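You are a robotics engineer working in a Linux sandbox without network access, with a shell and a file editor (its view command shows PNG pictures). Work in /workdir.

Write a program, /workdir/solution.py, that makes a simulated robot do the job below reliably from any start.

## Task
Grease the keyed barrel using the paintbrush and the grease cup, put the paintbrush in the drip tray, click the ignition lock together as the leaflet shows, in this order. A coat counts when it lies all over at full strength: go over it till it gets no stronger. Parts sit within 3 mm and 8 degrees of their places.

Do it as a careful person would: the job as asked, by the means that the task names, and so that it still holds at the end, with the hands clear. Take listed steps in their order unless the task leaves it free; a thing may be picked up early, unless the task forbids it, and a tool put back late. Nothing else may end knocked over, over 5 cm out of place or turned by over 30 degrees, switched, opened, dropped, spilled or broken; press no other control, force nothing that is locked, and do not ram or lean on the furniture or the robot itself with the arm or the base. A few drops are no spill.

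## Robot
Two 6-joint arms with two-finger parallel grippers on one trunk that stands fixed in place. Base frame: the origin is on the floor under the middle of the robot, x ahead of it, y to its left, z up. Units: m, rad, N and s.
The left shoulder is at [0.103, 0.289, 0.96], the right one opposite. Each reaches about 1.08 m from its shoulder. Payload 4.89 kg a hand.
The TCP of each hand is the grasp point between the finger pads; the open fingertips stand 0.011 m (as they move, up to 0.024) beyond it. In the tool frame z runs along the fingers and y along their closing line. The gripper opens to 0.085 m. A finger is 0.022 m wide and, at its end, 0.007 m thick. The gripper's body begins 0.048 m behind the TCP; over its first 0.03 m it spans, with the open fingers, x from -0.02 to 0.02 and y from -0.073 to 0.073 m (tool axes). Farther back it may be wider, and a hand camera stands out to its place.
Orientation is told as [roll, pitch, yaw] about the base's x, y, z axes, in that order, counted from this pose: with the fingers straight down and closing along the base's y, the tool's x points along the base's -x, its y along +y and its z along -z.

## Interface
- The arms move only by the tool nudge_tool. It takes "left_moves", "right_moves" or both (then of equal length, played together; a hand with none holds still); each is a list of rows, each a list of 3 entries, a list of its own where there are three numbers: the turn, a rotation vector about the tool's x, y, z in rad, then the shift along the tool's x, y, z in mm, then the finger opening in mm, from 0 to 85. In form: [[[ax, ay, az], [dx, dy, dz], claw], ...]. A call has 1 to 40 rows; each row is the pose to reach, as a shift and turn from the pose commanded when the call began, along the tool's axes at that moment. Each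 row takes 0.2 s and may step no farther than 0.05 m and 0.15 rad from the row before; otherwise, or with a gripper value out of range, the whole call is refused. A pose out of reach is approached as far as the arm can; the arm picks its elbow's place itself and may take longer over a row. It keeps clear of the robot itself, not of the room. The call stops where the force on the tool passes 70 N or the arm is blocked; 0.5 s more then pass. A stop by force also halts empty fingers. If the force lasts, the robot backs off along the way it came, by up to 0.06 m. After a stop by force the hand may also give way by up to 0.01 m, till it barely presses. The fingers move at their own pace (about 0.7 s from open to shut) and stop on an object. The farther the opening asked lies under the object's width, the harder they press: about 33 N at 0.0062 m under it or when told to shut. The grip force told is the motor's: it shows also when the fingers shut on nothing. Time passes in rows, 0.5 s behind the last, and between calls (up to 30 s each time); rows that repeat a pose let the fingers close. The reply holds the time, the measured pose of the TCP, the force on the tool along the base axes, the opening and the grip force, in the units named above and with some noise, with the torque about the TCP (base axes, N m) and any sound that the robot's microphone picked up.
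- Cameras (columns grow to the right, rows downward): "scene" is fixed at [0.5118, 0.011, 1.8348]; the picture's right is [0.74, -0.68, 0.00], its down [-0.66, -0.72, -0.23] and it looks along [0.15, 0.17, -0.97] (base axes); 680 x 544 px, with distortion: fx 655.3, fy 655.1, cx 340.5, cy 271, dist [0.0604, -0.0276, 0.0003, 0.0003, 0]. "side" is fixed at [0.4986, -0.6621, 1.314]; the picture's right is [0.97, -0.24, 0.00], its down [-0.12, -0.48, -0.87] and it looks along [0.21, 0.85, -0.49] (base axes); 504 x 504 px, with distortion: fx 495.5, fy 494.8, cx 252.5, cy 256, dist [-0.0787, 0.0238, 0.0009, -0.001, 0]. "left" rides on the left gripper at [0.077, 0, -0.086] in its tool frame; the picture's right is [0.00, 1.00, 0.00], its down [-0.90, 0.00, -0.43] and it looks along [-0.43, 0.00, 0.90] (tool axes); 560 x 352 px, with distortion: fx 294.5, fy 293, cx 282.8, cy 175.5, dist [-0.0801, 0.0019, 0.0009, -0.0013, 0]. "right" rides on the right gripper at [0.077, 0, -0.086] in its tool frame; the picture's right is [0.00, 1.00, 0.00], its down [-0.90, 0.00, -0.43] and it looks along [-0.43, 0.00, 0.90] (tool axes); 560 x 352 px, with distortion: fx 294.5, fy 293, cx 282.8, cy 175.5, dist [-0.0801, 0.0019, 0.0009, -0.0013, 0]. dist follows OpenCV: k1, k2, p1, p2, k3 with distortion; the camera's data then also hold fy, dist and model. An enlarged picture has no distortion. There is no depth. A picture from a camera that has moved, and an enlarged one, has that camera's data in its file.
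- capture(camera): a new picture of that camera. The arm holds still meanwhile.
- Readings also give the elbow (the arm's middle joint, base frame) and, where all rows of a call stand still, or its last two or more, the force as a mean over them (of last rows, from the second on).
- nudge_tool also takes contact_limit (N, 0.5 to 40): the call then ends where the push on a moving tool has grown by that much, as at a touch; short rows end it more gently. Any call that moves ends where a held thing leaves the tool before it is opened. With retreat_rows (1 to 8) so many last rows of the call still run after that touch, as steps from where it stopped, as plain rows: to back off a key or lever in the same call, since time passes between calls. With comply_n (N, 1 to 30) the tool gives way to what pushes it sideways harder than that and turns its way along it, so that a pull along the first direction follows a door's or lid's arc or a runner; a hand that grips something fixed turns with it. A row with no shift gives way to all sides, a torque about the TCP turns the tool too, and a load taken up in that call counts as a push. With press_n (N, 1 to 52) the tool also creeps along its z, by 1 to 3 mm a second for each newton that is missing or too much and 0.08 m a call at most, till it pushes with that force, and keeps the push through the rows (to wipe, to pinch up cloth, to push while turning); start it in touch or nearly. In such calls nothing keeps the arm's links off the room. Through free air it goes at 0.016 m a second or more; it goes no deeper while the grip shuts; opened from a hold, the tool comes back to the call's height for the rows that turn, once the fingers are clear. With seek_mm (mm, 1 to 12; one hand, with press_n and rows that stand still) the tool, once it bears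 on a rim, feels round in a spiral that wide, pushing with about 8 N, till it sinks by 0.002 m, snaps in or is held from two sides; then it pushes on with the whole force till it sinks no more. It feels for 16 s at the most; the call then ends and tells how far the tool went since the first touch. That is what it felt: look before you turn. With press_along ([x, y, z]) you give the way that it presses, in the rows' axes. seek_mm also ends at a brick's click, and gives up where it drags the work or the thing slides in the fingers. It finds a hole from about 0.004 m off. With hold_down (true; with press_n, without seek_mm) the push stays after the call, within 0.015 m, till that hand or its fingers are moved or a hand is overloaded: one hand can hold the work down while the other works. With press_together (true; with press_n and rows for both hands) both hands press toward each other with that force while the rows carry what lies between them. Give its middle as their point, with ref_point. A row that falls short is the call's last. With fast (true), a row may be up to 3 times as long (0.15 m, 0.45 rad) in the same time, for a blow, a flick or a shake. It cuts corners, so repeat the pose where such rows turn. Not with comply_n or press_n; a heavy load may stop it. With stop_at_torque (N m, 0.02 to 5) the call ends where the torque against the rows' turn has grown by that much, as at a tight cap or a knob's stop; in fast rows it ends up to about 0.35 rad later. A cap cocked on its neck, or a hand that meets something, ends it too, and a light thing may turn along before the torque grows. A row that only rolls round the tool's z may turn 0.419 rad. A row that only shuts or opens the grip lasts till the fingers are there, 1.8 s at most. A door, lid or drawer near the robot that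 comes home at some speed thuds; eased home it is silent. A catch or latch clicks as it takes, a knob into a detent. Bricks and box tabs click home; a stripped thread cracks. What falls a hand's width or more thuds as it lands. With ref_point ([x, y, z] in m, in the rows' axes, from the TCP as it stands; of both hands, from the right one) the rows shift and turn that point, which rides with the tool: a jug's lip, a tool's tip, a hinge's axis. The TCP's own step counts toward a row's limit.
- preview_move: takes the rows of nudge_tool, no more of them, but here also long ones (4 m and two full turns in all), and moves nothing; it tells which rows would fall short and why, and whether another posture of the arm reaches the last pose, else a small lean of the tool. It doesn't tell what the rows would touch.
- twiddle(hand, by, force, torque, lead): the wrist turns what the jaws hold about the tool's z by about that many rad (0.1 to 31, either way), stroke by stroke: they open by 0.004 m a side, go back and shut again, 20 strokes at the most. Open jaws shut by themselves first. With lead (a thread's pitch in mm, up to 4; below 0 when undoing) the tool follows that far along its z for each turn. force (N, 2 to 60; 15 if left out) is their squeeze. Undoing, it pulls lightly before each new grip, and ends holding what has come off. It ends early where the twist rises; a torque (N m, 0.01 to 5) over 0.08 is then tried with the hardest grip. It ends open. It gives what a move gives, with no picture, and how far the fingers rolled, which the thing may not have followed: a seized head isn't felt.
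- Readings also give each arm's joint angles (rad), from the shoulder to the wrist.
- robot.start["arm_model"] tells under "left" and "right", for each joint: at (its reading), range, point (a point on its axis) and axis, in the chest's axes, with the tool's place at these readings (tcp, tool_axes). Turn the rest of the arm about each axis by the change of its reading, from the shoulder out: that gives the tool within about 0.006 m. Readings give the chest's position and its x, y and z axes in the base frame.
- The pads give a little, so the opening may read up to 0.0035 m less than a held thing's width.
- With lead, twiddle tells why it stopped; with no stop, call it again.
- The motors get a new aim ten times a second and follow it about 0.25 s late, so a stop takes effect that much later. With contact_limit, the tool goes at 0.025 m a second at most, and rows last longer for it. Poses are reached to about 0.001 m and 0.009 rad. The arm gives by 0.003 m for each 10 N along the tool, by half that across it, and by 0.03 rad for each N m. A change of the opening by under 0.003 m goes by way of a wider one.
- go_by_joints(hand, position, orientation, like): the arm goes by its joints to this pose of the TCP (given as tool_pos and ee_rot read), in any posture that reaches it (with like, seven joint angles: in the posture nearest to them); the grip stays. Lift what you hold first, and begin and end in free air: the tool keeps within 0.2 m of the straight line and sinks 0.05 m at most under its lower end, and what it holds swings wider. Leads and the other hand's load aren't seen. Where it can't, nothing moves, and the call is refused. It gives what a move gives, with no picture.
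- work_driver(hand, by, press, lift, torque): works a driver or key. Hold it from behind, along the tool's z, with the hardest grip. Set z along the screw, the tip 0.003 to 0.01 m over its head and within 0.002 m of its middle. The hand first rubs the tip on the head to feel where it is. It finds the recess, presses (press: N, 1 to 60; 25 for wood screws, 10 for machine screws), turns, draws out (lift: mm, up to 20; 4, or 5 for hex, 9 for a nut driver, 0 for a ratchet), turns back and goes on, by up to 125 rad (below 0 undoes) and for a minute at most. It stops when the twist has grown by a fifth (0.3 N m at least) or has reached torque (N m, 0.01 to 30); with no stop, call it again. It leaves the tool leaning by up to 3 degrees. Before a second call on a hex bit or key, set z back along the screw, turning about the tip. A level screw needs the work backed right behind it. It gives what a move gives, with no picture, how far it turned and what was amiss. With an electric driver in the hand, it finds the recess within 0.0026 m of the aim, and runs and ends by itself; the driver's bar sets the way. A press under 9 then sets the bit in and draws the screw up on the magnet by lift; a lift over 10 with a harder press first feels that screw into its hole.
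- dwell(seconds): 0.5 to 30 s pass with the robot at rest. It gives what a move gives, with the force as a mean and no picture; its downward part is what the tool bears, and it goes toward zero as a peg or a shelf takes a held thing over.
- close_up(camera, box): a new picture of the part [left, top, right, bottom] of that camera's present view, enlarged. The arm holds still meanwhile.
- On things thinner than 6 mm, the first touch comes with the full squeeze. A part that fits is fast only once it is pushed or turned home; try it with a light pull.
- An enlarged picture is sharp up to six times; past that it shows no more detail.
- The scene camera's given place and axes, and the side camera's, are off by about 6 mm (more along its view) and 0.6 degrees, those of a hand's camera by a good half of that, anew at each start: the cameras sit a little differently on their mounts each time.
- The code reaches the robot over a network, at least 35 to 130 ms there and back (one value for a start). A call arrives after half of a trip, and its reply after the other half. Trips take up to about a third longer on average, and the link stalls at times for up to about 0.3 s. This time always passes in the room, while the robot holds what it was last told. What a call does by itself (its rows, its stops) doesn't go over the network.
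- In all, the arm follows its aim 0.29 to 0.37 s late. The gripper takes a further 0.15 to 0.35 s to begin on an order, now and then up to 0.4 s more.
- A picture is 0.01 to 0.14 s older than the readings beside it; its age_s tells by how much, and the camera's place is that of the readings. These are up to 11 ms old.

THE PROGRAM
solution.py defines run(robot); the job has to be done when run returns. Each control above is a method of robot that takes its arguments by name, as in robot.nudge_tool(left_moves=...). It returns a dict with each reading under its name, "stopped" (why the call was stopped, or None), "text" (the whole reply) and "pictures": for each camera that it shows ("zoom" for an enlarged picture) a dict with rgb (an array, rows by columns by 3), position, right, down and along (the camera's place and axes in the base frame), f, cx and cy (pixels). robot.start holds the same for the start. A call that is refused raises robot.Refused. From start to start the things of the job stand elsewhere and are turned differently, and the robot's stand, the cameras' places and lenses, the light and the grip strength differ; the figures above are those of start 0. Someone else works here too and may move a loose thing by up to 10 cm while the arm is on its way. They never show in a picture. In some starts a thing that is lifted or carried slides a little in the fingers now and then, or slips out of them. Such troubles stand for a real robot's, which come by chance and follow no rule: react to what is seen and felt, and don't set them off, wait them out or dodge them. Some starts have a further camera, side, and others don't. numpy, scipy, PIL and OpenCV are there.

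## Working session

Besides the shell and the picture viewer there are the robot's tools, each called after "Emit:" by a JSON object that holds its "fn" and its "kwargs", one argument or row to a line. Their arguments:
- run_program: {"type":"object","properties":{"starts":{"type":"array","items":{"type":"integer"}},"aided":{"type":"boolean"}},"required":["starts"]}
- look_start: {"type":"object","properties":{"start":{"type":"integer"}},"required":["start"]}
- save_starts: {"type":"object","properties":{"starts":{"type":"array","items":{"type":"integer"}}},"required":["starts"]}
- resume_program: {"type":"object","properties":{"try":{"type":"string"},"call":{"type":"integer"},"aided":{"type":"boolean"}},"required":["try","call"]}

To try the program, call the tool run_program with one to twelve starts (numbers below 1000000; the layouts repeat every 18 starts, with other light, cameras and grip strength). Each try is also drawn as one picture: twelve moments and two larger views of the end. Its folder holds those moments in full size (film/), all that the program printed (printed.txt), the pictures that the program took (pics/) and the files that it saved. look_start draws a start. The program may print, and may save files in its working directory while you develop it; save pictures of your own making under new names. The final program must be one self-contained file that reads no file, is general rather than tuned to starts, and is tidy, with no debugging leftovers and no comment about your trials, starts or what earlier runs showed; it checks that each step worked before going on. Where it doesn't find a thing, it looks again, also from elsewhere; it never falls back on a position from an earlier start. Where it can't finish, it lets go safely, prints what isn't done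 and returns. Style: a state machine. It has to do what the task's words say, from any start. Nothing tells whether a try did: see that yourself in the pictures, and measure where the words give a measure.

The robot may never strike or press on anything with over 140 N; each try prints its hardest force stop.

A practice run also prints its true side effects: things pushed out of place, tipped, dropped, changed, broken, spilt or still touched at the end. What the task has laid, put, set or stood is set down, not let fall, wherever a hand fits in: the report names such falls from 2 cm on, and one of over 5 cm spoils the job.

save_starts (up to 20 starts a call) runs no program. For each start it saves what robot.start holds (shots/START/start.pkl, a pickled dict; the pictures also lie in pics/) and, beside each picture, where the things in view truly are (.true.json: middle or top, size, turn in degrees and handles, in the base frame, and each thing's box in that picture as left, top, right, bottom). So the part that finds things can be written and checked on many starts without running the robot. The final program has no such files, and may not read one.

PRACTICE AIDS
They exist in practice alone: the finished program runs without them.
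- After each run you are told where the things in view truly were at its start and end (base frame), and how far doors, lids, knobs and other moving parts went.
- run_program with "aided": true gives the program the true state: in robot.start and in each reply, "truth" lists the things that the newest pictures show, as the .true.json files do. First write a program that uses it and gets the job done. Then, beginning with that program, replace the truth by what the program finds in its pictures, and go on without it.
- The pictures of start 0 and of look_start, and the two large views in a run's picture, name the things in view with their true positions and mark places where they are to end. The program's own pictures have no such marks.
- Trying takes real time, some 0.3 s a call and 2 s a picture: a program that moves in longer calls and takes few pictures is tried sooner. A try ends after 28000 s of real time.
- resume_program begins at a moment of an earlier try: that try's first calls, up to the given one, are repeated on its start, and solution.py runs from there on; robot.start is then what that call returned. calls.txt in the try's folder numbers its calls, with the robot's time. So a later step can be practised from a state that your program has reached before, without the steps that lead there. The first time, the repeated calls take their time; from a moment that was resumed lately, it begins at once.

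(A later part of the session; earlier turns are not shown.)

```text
truly, at the start (base frame, m): paintbrush middle [0.691, -0.144, 0.765], turned 90.0 degrees; keyed barrel middle [0.647, 0.075, 0.77], turned -141.0 degrees; grease cup middle [0.808, -0.236, 0.766], turned -142.0 degrees; drip tray top [0.931, -0.12, 0.744], turned 93.0 degrees; switch base middle [0.655, 0.233, 0.752], turned 49.0 degrees; contact rotor middle [0.924, 0.086, 0.749], turned 7.0 degrees; detent ring middle [0.863, 0.218, 0.75], turned -159.0 degrees; ignition housing middle [0.822, 0.125, 0.769], turned 179.0 degrees; face cap middle [0.666, -0.165, 0.752], turned 18.0 degrees
truly, at the end (base frame, m): paintbrush middle [0.691, -0.144, 0.765], turned 90.0 degrees; keyed barrel middle [0.817, -0.068, 0.808], turned -89.0 degrees; grease cup middle [0.808, -0.236, 0.766], turned -142.0 degrees; drip tray top [0.931, -0.12, 0.744], turned 93.0 degrees; switch base middle [0.809, -0.067, 0.762], turned -91.0 degrees; contact rotor middle [0.816, -0.067, 0.773], turned 5.0 degrees; detent ring middle [0.817, -0.067, 0.778], turned -175.0 degrees; ignition housing middle [0.817, -0.068, 0.79], turned -81.0 degrees; face cap middle [0.817, -0.068, 0.808], turned 30.0 degrees
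0.7 #186    gripped w=28.8 f=40
 457.2 #189     feel right free [ 0.2 -0.6 80.2] t0 y15 F[-0.3  0.5 -1. ] left [-0.2  0.7 -1.2]
 462.7 #192    weigh face cap [ 0.8 -0.4 80.3] t2 y15 s0.56 tool d[-0.6  0.1 -0.1][-0.  -2.3 -0. ] | err[-0.5  0.3  0.8] Tt1 Ty31.0
 462.7 #192    refine ignition housing [-0.1 -0.5 29. ] t1 y180 s0.39 d[-0.2 -0.   0.1][ 0.3 -0.  -0.1] | err[-0.1 -0.5 -0.2] Tt0 Ty-81.0
 466.7 #195     lined up [-0.6  0.1 75.1] t0 y15 goal [-0.1 -0.5 63. ] t0 y15
 469.1 #196      ~ ['stopped in row 8 (right hand): the force on the tool changed by as much as was asked; the commanded pose now l']
 469.1 #196     feel right touched [-0.1 -0.4 65.1] t0 y15 F[0.8 0.4 0.5] left [-0.1 -0.  -5.1]
 471.6 #197      ~ ['heard: snap']
 471.6 #197     press 20 {'rows': 8} [ 0.8 -0.1 63.3] t0 y15 F[-1.  -0.2 19.3]
 475.8 #200     eased [ 0.5 -0.3 63.5] t0 y15 F[0.1 0.3 2.9]
 478.6 #202     let go right
 478.6 #204    refine face cap [ 0.3  0.  63.5] t0 y15 s0.71 d[0.4 0.5 0.5][ 0.3 -0.3  0. ] | err[0.2 0.7 1. ] Tt0 Ty30.0
  479 s  SURVEY
 490.7 #212    scores [0.59, 0.71, 0.59, 0.29]
  491 s  FIT_PART
 490.7 #212    grip keyed barrel right c0.1 w6.4 a0 z42 lean0 goal [-0.  0. 39.] t0 y180
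 499.6 #214    refine keyed barrel [-169.6  142.6    0.5] t0 y129 s0.62 d[-0.3  0.5  0. ][-0.   0.   0.7] | err[-0.6  0.3 -0.1] Tt0 Ty-141.0
 507.4 #219    gripped w=6.3 f=40
 513.9 #222     feel right free [-0.2 -1.1 83.3] t0 y180 F[ 0.4  0.  -0.4] left [ 0.3  1.1 -0.3]
 519.4 #225    weigh keyed barrel [-0.1 -0.4 83.6] t0 y178 s0.61 tool d[-0.2  0.1 -0.3][-0.4  0.3  1.4] | err[-0.   0.1  1. ] Tt0 Ty-90.0
 519.4 #225    refine ignition housing [ 0.3 -0.4 28.9] t1 y179 s0.38 d[ 0.4  0.  -0.1][ 0.   0.  -0.4] | err[ 0.3  0.5 -0.3] Tt0 Ty-81.0
 523.6 #228     lined up [ 0.8 -0.5 78.8] t0 y179 goal [ 0.3 -0.4 39. ] t0 y179
 527.3 #229      ~ ['stopped in row 15 (right hand): the force on the tool changed by as much as was asked; the commanded pose now ']
 527.3 #229     feel right touched [ 0.5 -0.1 54.4] t0 y179 F[ 0.1  0.6 -0.6] left [ -0.1  -0.3 -18.4]
 529.7 #230      ~ ['heard: snap']
 529.7 #230     press 20 {'rows': 8} [ 0.6 -0.3 39.5] t0 y179 F[-1.8 -1.3 18.5]
 533.9 #233     eased [ 0.3 -0.4 39.8] t0 y179 F[ 0.5 -0.7  2.5]
 536.7 #235     let go right
 536.7 #237    refine keyed barrel [ 0.7 -0.3 39.4] t0 y-179 s0.67 d[0.4 0.1 0.4][-0.2 -0.3  1.8] | err[-0.6  0.5  0.8] Tt0 Ty-89.0
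  537 s  SURVEY
 548.7 #245    scores [0.59, 0.71, 0.59]
the job is done
cpu 120s calls 245

start 6: the program ran to its end; ended at 270 s after 107 calls; force stops 0; side effects: none; picture: runs/025_start6/film.png
truly, at the start (base frame, m): paintbrush middle [0.741, -0.044, 0.765], turned 90.0 degrees; keyed barrel middle [0.67, -0.024, 0.77], turned -138.0 degrees; grease cup middle [0.833, -0.142, 0.766], turned -10.0 degrees; drip tray top [0.964, -0.054, 0.744], turned -98.0 degrees; switch base middle [0.688, 0.097, 0.752], turned -88.0 degrees; contact rotor middle [0.898, -0.047, 0.751], turned 87.0 degrees; detent ring middle [0.781, 0.052, 0.744], turned 177.0 degrees; ignition housing middle [0.881, 0.174, 0.769], turned 25.0 degrees; face cap middle [0.725, 0.185, 0.745], turned 25.0 degrees
truly, at the end (base frame, m): paintbrush middle [0.741, -0.044, 0.765], turned 90.0 degrees; keyed barrel middle [0.67, -0.024, 0.77], turned -138.0 degrees; grease cup middle [0.833, -0.142, 0.766], turned -10.0 degrees; drip tray top [0.964, -0.054, 0.744], turned -98.0 degrees; switch base middle [0.859, 0.034, 0.762], turned -90.0 degrees; contact rotor middle [0.756, 0.283, 0.749], turned 40.0 degrees; detent ring middle [0.781, 0.052, 0.744], turned 177.0 degrees; ignition housing middle [0.881, 0.174, 0.769], turned 25.0 degrees; face cap middle [0.725, 0.185, 0.745], turned 25.0 degrees; black lever middle [0.966, 0.351, 0.759], turned -90.0 degrees; white lever middle [0.966, 0.427, 0.759], turned -90.0 degrees; red lever middle [1.028, 0.351, 0.759], turned -90.0 degrees; green lever middle [1.028, 0.427, 0.759], turned -90.0 degrees; blue lever middle [1.09, 0.351, 0.759], turned -90.0 degrees; spacer plate middle [1.088, 0.427, 0.759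], turned -90.0 degrees; lever key middle [1.136, 0.343, 0.784], turned -90.0 degrees
"solution.py", line 1300, in park
    self.go(arm, arm.rest, WIDE)
    ~~~~~~~^^^^^^^^^^^^^^^^^^^^^
  File "solution.py", line 1295, in go
    self.park(other)
    ~~~~~~~~~^^^^^^^
  File "solution.py", line 1300, in park
    self.go(arm, arm.rest, WIDE)
    ~~~~~~~^^^^^^^^^^^^^^^^^^^^^
  File "solution.py", line 1295, in go
    self.park(other)
    ~~~~~~~~~^^^^^^^
  File "solution.py", line 1300, in park
    self.go(arm, arm.rest, WIDE)
    ~~~~~~~^^^^^^^^^^^^^^^^^^^^^
  File "solution.py", line 1293, in go
    way = over(max(heights, key=lambda h: min(self.clearance(arm, over(h, 25)), FAR - 1) - h / 100), 44)
               ~~~^^^^^^^^^^^^^^^^^^^^^^^^^^^^^^^^^^^^^^^^^^^^^^^^^^^^^^^^^^^^^^^^^^^^^^^^^^^^^^^^^
  File "solution.py", line 1293, in <lambda>
    way = over(max(heights, key=lambda h: min(self.clearance(arm, over(h, 25)), FAR - 1) - h / 100), 44)
                                                                  ~~~~^^^^^^^
  File "solution.py", line 1290, in over
    for pose in [arm.aim] + arm.steps([goal], step, step / 320)]
                            ~~~~~~~~~^^^^^^^^^^^^^^^^^^^^^^^^^^
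  File "solution.py", line 219, in steps
    poses, last = [], self.split(self.aim)
                      ~~~~~~~~~~^^^^^^^^^^
  File "solution.py", line 211, in split
    return np.r_[T[:3, 3], turn_vector(lean), near + wrap(yaw - near)]
                           ~~~~~~~~~~~^^^^^^
  File "solution.py", line 49, in turn_vector
    return Rotation.from_matrix(R[:3, :3]).as_rotvec()
           ~~~~~~~~~~~~~~~~~~~~^^^^^^^^^^^
  File "scipy/spatial/transform/_rotation.pyx", line 1151, in scipy.spatial.transform._rotation.Rotation.from_matrix
    if not (np.all(np.isfinite(atol)) and np.all(np.isfinite(rtol))):
            ~~~~~~^^^^^^^^^^^^^^^^^^^
    return _wrapreduction_any_all(a, np.logical_and, 'all', axis, out,
                                  keepdims=keepdims, where=where)
    return reduction(axis=axis, out=out, **passkwargs)
RecursionError: maximum recursion depth exceeded

cpu 165s calls 107

start 11: the program ran to its end; ended at 892 s after 289 calls; force stops 0; side effects: none; picture: runs/025_start11/film.png
truly, at the start (base frame, m): paintbrush middle [0.641, -0.044, 0.765], turned 90.0 degrees; keyed barrel middle [0.834, 0.059, 0.757], turned 161.0 degrees; grease cup middle [0.741, -0.149, 0.766], turned 166.0 degrees; drip tray top [0.867, -0.06, 0.744], turned -92.0 degrees; switch base middle [0.729, 0.353, 0.752], turned 125.0 degrees; contact rotor middle [0.9, 0.173, 0.749], turned -13.0 degrees; detent ring middle [0.649, 0.141, 0.744], turned 4.0 degrees; ignition housing middle [0.688, 0.0, 0.761], turned 81.0 degrees; face cap middle [0.671, 0.223, 0.749], turned -117.0 degrees
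truly, at the end (base frame, m): paintbrush middle [0.641, -0.044, 0.765], turned 90.0 degrees; keyed barrel middle [0.834, 0.059, 0.757], turned 161.0 degrees; grease cup middle [0.741, -0.149, 0.766], turned 166.0 degrees; drip tray top [0.867, -0.06, 0.744], turned -92.0 degrees; switch base middle [0.729, 0.353, 0.752], turned 125.0 degrees; contact rotor middle [0.9, 0.173, 0.749], turned -13.0 degrees; detent ring middle [0.649, 0.141, 0.744], turned 4.0 degrees; ignition housing middle [0.688, 0.0, 0.761], turned 81.0 degrees; face cap middle [0.671, 0.223, 0.749], turned -117.0 degrees
 #191    inspect keyed barrel [102.    9.8 -27.3] t25 y-66 s0.19 | err[ 23.2  -9.9 -16.7] Tt88 Ty161.0
 588.4 #195    inspect keyed barrel [83.5 53.5  3.3] t26 y-6 s0.32 | err[14.  14.8 13.7] Tt88 Ty161.0
 608.8 #201    inspect keyed barrel [43.6 -1.9 -5.1] t25 y-95 s0.24 | err[-34.8 -21.3   5.6] Tt88 Ty161.0
 621.5 #205    inspect keyed barrel [ 79.6 -14.  -25.3] t22 y-96 s0.20 | err[  2.5 -33.5 -14.2] Tt88 Ty161.0
 642.4 #211    inspect keyed barrel [179.8 150.6  -0.5] t91 y103 s0.00 | err[ 82.8 118.6 -17.1] Tt88 Ty161.0
 655.1 #215    inspect keyed barrel [116.7 135.2   1.2] t3 y98 s0.00 | err[ 48.6 108.   14.5] Tt88 Ty161.0
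 676.6 #221    inspect keyed barrel [132.  -96.3  -9.3] t23 y-98 s0.23 | err[  55.  -114.6    1.6] Tt88 Ty161.0
 696.6 #227    inspect keyed barrel [149.1  99.1  10.6] t91 y22 s0.00 | err[ 70.2 100.6  -6.2] Tt88 Ty161.0
trouble: the keyed barrel is not to be found
  697 s  RECOVER
 701.9 #228     eased [ 94.5 -91.8 119.9] F[ 0.   0.6 -0.1]
 703.4 #229     eased [144.1 114.8 120.3] F[-0.1  0.3  0.5]
  703 s  SURVEY
 733.3 #241    inspect keyed barrel [106.4  61.7  10. ] t86 y-22 s0.34 | err[26.6  8.8 -4. ] Tt88 Ty161.0
 745.4 #245    inspect keyed barrel [102.8  64.1  17.6] t92 y-21 s0.29 | err[24.6 10.5  0.5] Tt88 Ty161.0
 757.9 #249    inspect keyed barrel [  83.5 -220.9  -15.2] t23 y-97 s0.29 | err[   6.3 -240.    -4.1] Tt88 Ty161.0
 770.3 #253    inspect keyed barrel [101.9  10.5 -26.9] t24 y-69 s0.21 | err[ 23.5  -9.4 -16.1] Tt88 Ty161.0
 790.2 #259    inspect keyed barrel [82.9 52.3  2.4] t25 y-3 s0.34 | err[13.5 14.1 13. ] Tt88 Ty161.0
 802.7 #263    inspect keyed barrel [64.8 37.6 -5.8] t90 y180 s0.27 | err[ -3.3  41.1 -21.9] Tt88 Ty161.0
 823.1 #269    inspect keyed barrel [116.9 133.8  -0.9] t1 y105 s0.00 | err[ 49.1 108.1  12.4] Tt88 Ty161.0
 843.6 #275    inspect keyed barrel [ 42.6 -44.8  10.3] t88 y-100 s0.28 | err[  3.5 -75.1  -5. ] Tt88 Ty161.0
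 855.9 #279    inspect keyed barrel [133.5 -87.1 -12.1] t24 y83 s0.24 | err[  53.7 -114.9   -1.2] Tt88 Ty161.0
 875.5 #285    inspect keyed barrel [149.6  99.9   9.6] t89 y22 s0.00 | err[ 70.2 101.1  -5.9] Tt88 Ty161.0
trouble: the keyed barrel is not to be found
  876 s  GIVE_UP
 880.0 #286     eased [ 95.3 -92.  119.9] F[ 0.7 -0.5 -0.4]
 881.4 #287     eased [144.9 113.5 119.9] F[-0.2  0.1  0.4]
not done: fitting the switch base; fitting the contact rotor; fitting the detent ring; fitting the ignition housing; fitting the face cap; fitting the keyed barrel
cpu 318s calls 289

start 12: the program ran to its end; ended at 530 s after 257 calls; force stops 0; side effects: none; picture: runs/025_start12/film.png
truly, at the start (base frame, m): paintbrush middle [0.691, 0.056, 0.765], turned 90.0 degrees; keyed barrel middle [0.649, 0.227, 0.77], turned 120.0 degrees; grease cup middle [0.813, -0.065, 0.766], turned -90.0 degrees; drip tray top [0.924, 0.041, 0.744], turned -94.0 degrees; switch base middle [0.658, 0.422, 0.752], turned 119.0 degrees; contact rotor middle [0.628, 0.071, 0.749], turned 129.0 degrees; detent ring middle [0.844, 0.195, 0.753], turned 173.0 degrees; ignition housing middle [0.934, 0.258, 0.761], turned 105.0 degrees; face cap middle [0.824, 0.438, 0.745], turned -21.0 degrees
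truly, at the end (base frame, m): paintbrush middle [0.691, 0.056, 0.765], turned 90.0 degrees; keyed barrel middle [0.817, 0.133, 0.809], turned 89.0 degrees; grease cup middle [0.813, -0.065, 0.766], turned -90.0 degrees; drip tray top [0.924, 0.041, 0.744], turned -94.0 degrees; switch base middle [0.809, 0.133, 0.762], turned -90.0 degrees; contact rotor middle [0.817, 0.133, 0.773], turned 129.0 degrees; detent ring middle [0.817, 0.133, 0.778], turned -112.0 degrees; ignition housing middle [0.817, 0.133, 0.79], turned 90.0 degrees; face cap middle [0.817, 0.133, 0.808], turned -26.0 degrees
  feel left touched [-0.1  0.3 65.4] t0 y-149 F[0.  0.  1.5] left [-0.1 -0.3 -5.4]
 427.3 #194      ~ ['heard: snap']
 427.3 #194     press 20 {'rows': 8} [ 1.2  0.  63.2] t1 y-149 F[-1.1 -0.3 18.1]
 431.3 #197     eased [ 0.  -0.  63.3] t0 y-149 F[1.2 1.1 2.8]
 434.7 #199     let go left
 434.7 #201    refine face cap [-0.4  0.2 63.6] t0 y-149 s0.74 d[-0.1  0.1  0.6][ 0.2 -0.2  0. ] | err[-0.5 -0.   0.9] Tt0 Ty-27.0
  435 s  SURVEY
 446.0 #209    scores [0.65, 0.73, 0.58, 0.37]
  446 s  FIT_PART
 446.0 #209    grip keyed barrel left c0.1 w6.4 a0 z41 lean1 goal [ 0. -0. 39.] t0 y-0
 453.7 #211    refine keyed barrel [-166.7   93.3    0.4] t1 y30 s0.64 d[-0.5 -0.4  0. ][0.  0.1 0.5] | err[ 0.1 -0.5 -0.3] Tt0 Ty120.0
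 460.4 #215     let go left
trouble: the left hand did not get hold of the keyed barrel
  460 s  RECOVER
 461.8 #216     eased [-417.7 -693.6  281.5] F[0.4 0.6 0.8]
 463.1 #217     eased [-164.7   93.2  107.4] F[0.1 0.3 0. ]
  463 s  SURVEY
 479.0 #228    inspect keyed barrel [-166.1   93.6   -0.3] t1 y30 s0.65 | err[ 0.6 -0.3 -1.1] Tt0 Ty120.0
 479.0 #228    scores [0.65, 0.73, 0.58]
  479 s  FIT_PART
 479.0 #228    grip keyed barrel left c0.1 w6.4 a0 z42 lean1 goal [ 0. -0. 39.] t0 y-0
 484.6 #230    refine keyed barrel [-166.2   93.6   -0.3] t1 y29 s0.64 d[-0.1  0.   0. ][ 0.   0.  -1.2] | err[ 0.5 -0.3 -1.1] Tt0 Ty120.0
 490.2 #233    gripped w=6.6 f=44
 496.1 #236     feel left free [ 0.1 -0.5 83.6] t0 y-0 F[ 0.3  0.2 -0.8] left [-0.3  0.4 -0.6]
 501.5 #239    weigh keyed barrel [-1.1 -0.2 84.7] t1 y1 s0.59 tool d[ 1.1  0.3 -1.2][ 0.   1.  -0.8] | err[-0.7  0.6  0.9] Tt0 Ty90.0
 501.5 #239    refine ignition housing [-0.5  0.1 29.7] t0 y-1 s0.53 d[-0.3  0.   0.1][ 0.  -0.1 -1.3] | err[-0.5 -0.   0.3] Tt0 Ty90.0
 503.7 #240     lined up [-0.1 -0.2 79.2] t0 y-0 goal [-0.5  0.1 39. ] t0 y-1
 507.2 #241      ~ ['stopped in row 14 (left hand): the force on the tool changed by as much as was asked; the commanded pose now l']
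 507.2 #241     feel left touched [-0.4  0.5 55.4] t0 y-0 F[-0.1 -0.6 -0.2] left [  0.2  -0.4 -19.4]
 509.7 #242      ~ ['heard: snap']
 509.7 #242     press 20 {'rows': 8} [ 0.3 -0.  39.5] t0 y-0 F[-4.   1.2 18.6]
 513.7 #245     eased [-0.4  0.2 40.2] t0 y-0 F[ 0.6 -0.1  2.5]
 517.0 #247     let go left
 517.0 #249    refine keyed barrel [ 0.2 -0.1 39.6] t0 y-2 s0.66 d[ 0.7 -0.2  0.6][ 0.2 -0.4 -1.1] | err[-1.2 -0.4 -0.2] Tt0 Ty89.0
  517 s  SURVEY
 528.9 #257    scores [0.65, 0.73, 0.59]
the job is done
cpu 104s calls 257

start 13: the program ran to its end; ended at 547 s after 228 calls; force stops 0; side effects: none; picture: runs/025_start13/film.png
truly, at the start (base frame, m): paintbrush middle [0.691, -0.144, 0.765], turned 90.0 degrees; keyed barrel middle [0.687, 0.14, 0.77], turned 6.0 degrees; grease cup middle [0.792, -0.237, 0.766], turned -54.0 degrees; drip tray top [0.949, -0.113, 0.744], turned -90.0 degrees; switch base middle [0.794, 0.062, 0.76], turned 11.0 degrees; contact rotor middle [0.648, -0.018, 0.749], turned 83.0 degrees; detent ring middle [0.797, 0.252, 0.744], turned -64.0 degrees; ignition housing middle [0.75, -0.059, 0.766], turned 132.0 degrees; face cap middle [0.633, -0.12, 0.745], turned 49.0 degrees
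truly, at the end (base frame, m): paintbrush middle [0.691, -0.144, 0.765], turned 90.0 degrees; keyed barrel middle [0.687, 0.14, 0.77], turned 6.0 degrees; grease cup middle [0.792, -0.237, 0.766], turned -54.0 degrees; drip tray top [0.949, -0.113, 0.744], turned -90.0 degrees; switch base middle [0.808, -0.066, 0.762], turned -90.0 degrees; contact rotor middle [0.816, -0.066, 0.773], turned 69.0 degrees; detent ring middle [0.815, -0.065, 0.778], turned -90.0 degrees; ignition housing middle [0.748, -0.047, 0.761], turned 117.0 degrees; face cap middle [0.633, -0.12, 0.745], turned 49.0 degrees
7 d[ 0.2 -0.2  0. ][ 0. -0. -0.] | err[ 0.5 -0.   1.6] Tt0 Ty-64.0
 479.4 #188    gripped w=27.4 f=31
 485.7 #191     feel left free [-0.1  0.1 48.5] t0 y-15 F[ 0.4 -0.3 -0.8] left [ 0.1 -0.   1.5]
 491.1 #194    weigh detent ring [ 1.3  1.3 47.7] t4 y-15 s0.60 tool d[-1.9 -0.1  0.9][ 0.1 -3.6  0.1] | err[1.  1.1 1.1] Tt1 Ty-79.0
 491.1 #194    refine contact rotor [ 0.4  0.8 24.1] t0 y-15 s0.39 d[-0.5  0.1  0.1][-0.1  0.  -0. ] | err[ 0.3 -0.2  0.5] Tt0 Ty67.0
 494.6 #197     lined up [ 0.4  0.3 47.1] t0 y-15 goal [ 0.4  0.8 34. ] t0 y-15
 496.2 #198      ~ ['stopped in row 5 (left hand): the force on the tool changed by as much as was asked; the commanded pose now li']
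 496.2 #198     feel left touched [-0.4 -0.2 41.9] t0 y-15 F[0.1 0.  0.2] left [  0.8   0.8 -10.9]
 498.6 #199     press 8 {'rows': 8} [-0.3 -1.1 40.7] t0 y-15 F[-1.1  0.6  7.4]
 501.3 #201     eased [-1.  -0.7 40.3] t0 y-15 F[-0.7 -0.4  2.4]
 501.3 #203    weigh detent ring [-1.3  0.  40.2] t5 y-14 s0.63 tool d[-0.3  0.7  0.1][-0.3 -5.4 -0.8] | err[ 0.3  0.7 -0.3] Tt6 Ty-90.0
 507.2 #204      ~ ['the left tool went since the first touch: [0.0013, 0.0032, -0.0072]', 'stopped in row 8 (left hand): it sank and bears again, or is held from two sides; the commanded pose is now th']
 507.2 #204     press 8 {'rows': 8, 'seek_mm': 3} [-0.1  3.5 33. ] t5 y-14 F[0.4 0.3 1.2]
 507.2 #204     eased [-0.1  3.5 33. ] t5 y-14 F[0.4 0.3 1.2]
 507.2 #206    weigh detent ring [ 0.7  3.  33.5] t3 y-15 s0.71 tool d[-0.1 -1.  -0.5][0.3 1.6 1. ] | err[ 1.5  0.8 -0. ] Tt1 Ty-90.0
 510.4 #208     let go left
 510.4 #210    refine detent ring [ 0.   2.4 33.7] t1 y-15 s0.84 d[-0.4  1.6 -0.3][-0.   0.8 -0. ] | err[1.  0.4 0.1] Tt0 Ty-90.0
  510 s  SURVEY
 522.6 #218    scores [0.59, 0.7, 0.48, 0.5, 0.68, 0.27]
  523 s  FIT_PART
 522.6 #218    grip ignition housing right c0.1 w24.4 a0 z20 lean18 goal [-0.  0. 29.] t0 y0
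 531.0 #220    refine ignition housing [-59.9   8.    5.3] t18 y45 s0.71 d[ 0.1 -0.2  0.1][-0.1  0.1 -0. ] | err[-0.3 -0.2 -0.4] Tt17 Ty132.0
 537.8 #224    gripped w=23.6 f=32
trouble: the ignition housing slipped out of the right hand
  539 s  GIVE_UP
 540.3 #226      ~ ['stopped in row 2 (right hand): the held thing left the tool; the commanded pose is now the measured one']
 540.3 #226     eased [-82.1  13.7  87.7] F[0.  0.8 0.3]
 541.6 #227     eased [-416.2  627.4  279.6] F[ 0.2  0.1 -0.8]
not done: fitting the ignition housing; fitting the face cap; fitting the keyed barrel
cpu 145s calls 228

start 14: the program ran to its end; ended at 647 s after 298 calls; force stops 0; side effects: none; picture: runs/025_start14/film.png
truly, at the start (base frame, m): paintbrush middle [0.741, -0.044, 0.765], turned 90.0 degrees; keyed barrel middle [0.679, 0.185, 0.77], turned 23.0 degrees; grease cup middle [0.841, -0.158, 0.766], turned 78.0 degrees; drip tray top [0.968, -0.057, 0.744], turned -90.0 degrees; switch base middle [0.734, 0.279, 0.752], turned 85.0 degrees; contact rotor middle [0.996, 0.164, 0.749], turned 130.0 degrees; detent ring middle [0.949, 0.257, 0.748], turned 0.0 degrees; ignition housing middle [0.874, 0.184, 0.769], turned -78.0 degrees; face cap middle [0.735, 0.167, 0.745], turned 0.0 degrees
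truly, at the end (base frame, m): paintbrush middle [0.741, -0.044, 0.765], turned 90.0 degrees; keyed barrel middle [0.866, 0.034, 0.808], turned 88.0 degrees; grease cup middle [0.841, -0.158, 0.766], turned 78.0 degrees; drip tray top [0.968, -0.057, 0.744], turned -90.0 degrees; switch base middle [0.858, 0.034, 0.762], turned -90.0 degrees; contact rotor middle [0.866, 0.034, 0.773], turned 107.0 degrees; detent ring middle [0.866, 0.034, 0.778], turned 24.0 degrees; ignition housing middle [0.866, 0.034, 0.79], turned -81.0 degrees; face cap middle [0.866, 0.034, 0.808], turned -33.0 degrees
 #242    gripped w=29.4 f=41
 556.4 #245     feel left free [ 0.8  0.2 78.4] t0 y-180 F[0.4 0.  0.9] left [-0.7 -0.1  0.6]
 561.8 #248    weigh face cap [ 0.9 -0.3 78.5] t1 y-180 s0.53 tool d[-0.5 -0.  -0.5][-0.5 -0.6 -0.1] | err[-0.3 -0.2  0.5] Tt1 Ty-33.0
 561.8 #248    refine ignition housing [ 0.1  0.3 29.6] t1 y-1 s0.39 d[ 0.2 -0.1  0. ][-0.2 -0.1  0.2] | err[-0.2 -0.5  0. ] Tt0 Ty-82.0
 565.8 #251     lined up [ 0.4 -0.5 74.6] t0 y179 goal [ 0.1  0.3 63. ] t0 y179
 568.2 #252      ~ ['stopped in row 8 (left hand): the force on the tool changed by as much as was asked; the commanded pose now li']
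 568.2 #252     feel left touched [ 0.3  0.4 65. ] t0 y179 F[-0.7  0.3  0.6] left [-0.1 -0.1 -5. ]
 570.5 #253      ~ ['heard: snap']
 570.5 #253     press 20 {'rows': 8} [ 0.9 -0.  63.4] t1 y179 F[-0.9 -0.6 19.8]
 574.6 #256     eased [ 0.4  0.3 63.6] t0 y179 F[ 1.1 -2.7  3.4]
 577.7 #258     let go left
 577.7 #260    refine face cap [ 0.1  0.7 63.5] t1 y179 s0.67 d[-0.1  0.4  0.5][-0.1 -0.5 -0. ] | err[-0.1 -0.2  0.6] Tt0 Ty-33.0
  578 s  SURVEY
 590.0 #268    scores [0.59, 0.73, 0.5, 0.35]
  590 s  FIT_PART
 590.0 #268    grip keyed barrel left c0.3 w6.4 a7 z42 lean7 goal [-0.  0. 39.] t0 y180
 599.0 #270    refine keyed barrel [-186.9  151.4    0.3] t0 y112 s0.71 d[-0.6 -0.3  0. ][ 0.1 -0.1 -0.9] | err[-0.1 -0.6 -0.7] Tt0 Ty23.0
 605.7 #274    gripped w=6.3 f=41
 612.8 #277     feel left free [ 0.4 -0.5 82.9] t0 y180 F[ 0.7  0.1 -0.4] left [-0.2  0.5  0.1]
 618.2 #280    weigh keyed barrel [ 0.6 -0.1 83.5] t0 y-179 s0.59 tool d[-0.4 -0.1 -0.5][-0.1 -0.1 -0.7] | err[ 0.4 -0.1  0.5] Tt0 Ty90.0
 618.2 #280    refine ignition housing [-0.5  0.8 29.6] t1 y-1 s0.37 d[-0.7  0.5 -0. ][ 0.1 -0.  -0.4] | err[-0.8 -0.   0. ] Tt0 Ty-81.0
 620.6 #281     lined up [-0.7  0.6 78.9] t0 y179 goal [-0.5  0.8 39. ] t0 y179
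 624.3 #282      ~ ['stopped in row 15 (left hand): the force on the tool changed by as much as was asked; the commanded pose now l']
 624.3 #282     feel left touched [ 0.   0.6 54.3] t0 y179 F[-0.7 -0.7 -0.1] left [ -0.4   0.2 -18.3]
 626.6 #283      ~ ['heard: snap']
 626.6 #283     press 20 {'rows': 8} [ 1.   0.1 39.4] t0 y179 F[-1.4  0.9 16.8]
 630.7 #286     eased [ 0.3  0.4 39.6] t0 y179 F[ 1.3 -0.4  3. ]
 633.6 #288     let go left
 633.6 #290    refine keyed barrel [ 0.3  0.9 39.2] t0 y179 s0.65 d[0.8 0.1 0.2][0.2 0.  0.2] | err[ 0.2 -0.1  0.2] Tt0 Ty88.0
  634 s  SURVEY
 646.3 #298    scores [0.58, 0.73, 0.5]
the job is done
cpu 132s calls 298
```

```bash
cd /workdir; ls; wc -l src/*; ls runs | tail -20
```

```text
data
pics
runs
shots
solution.py
src
start0
tmp
tools
  104 src/00_head.py
  185 src/10_arm.py
  139 src/20_shapes.py
  177 src/30_models.py
  239 src/40_vision.py
   66 src/45_rig.py
  140 src/50_bench.py
  208 src/55_plan.py
   43 src/60_pilot.py
  176 src/65_eyes.py
  172 src/70_hands.py
  109 src/75_painter.py
  125 src/80_job.py
 1883 total
020_start16
021_start16
022_start16
023_start0
024_start0
024_start15
024_start16
024_start4
025_start0
025_start11
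025_start12
025_start13
025_start14
025_start16
025_start2
025_start3
025_start4
025_start5
025_start6
025_start9
```

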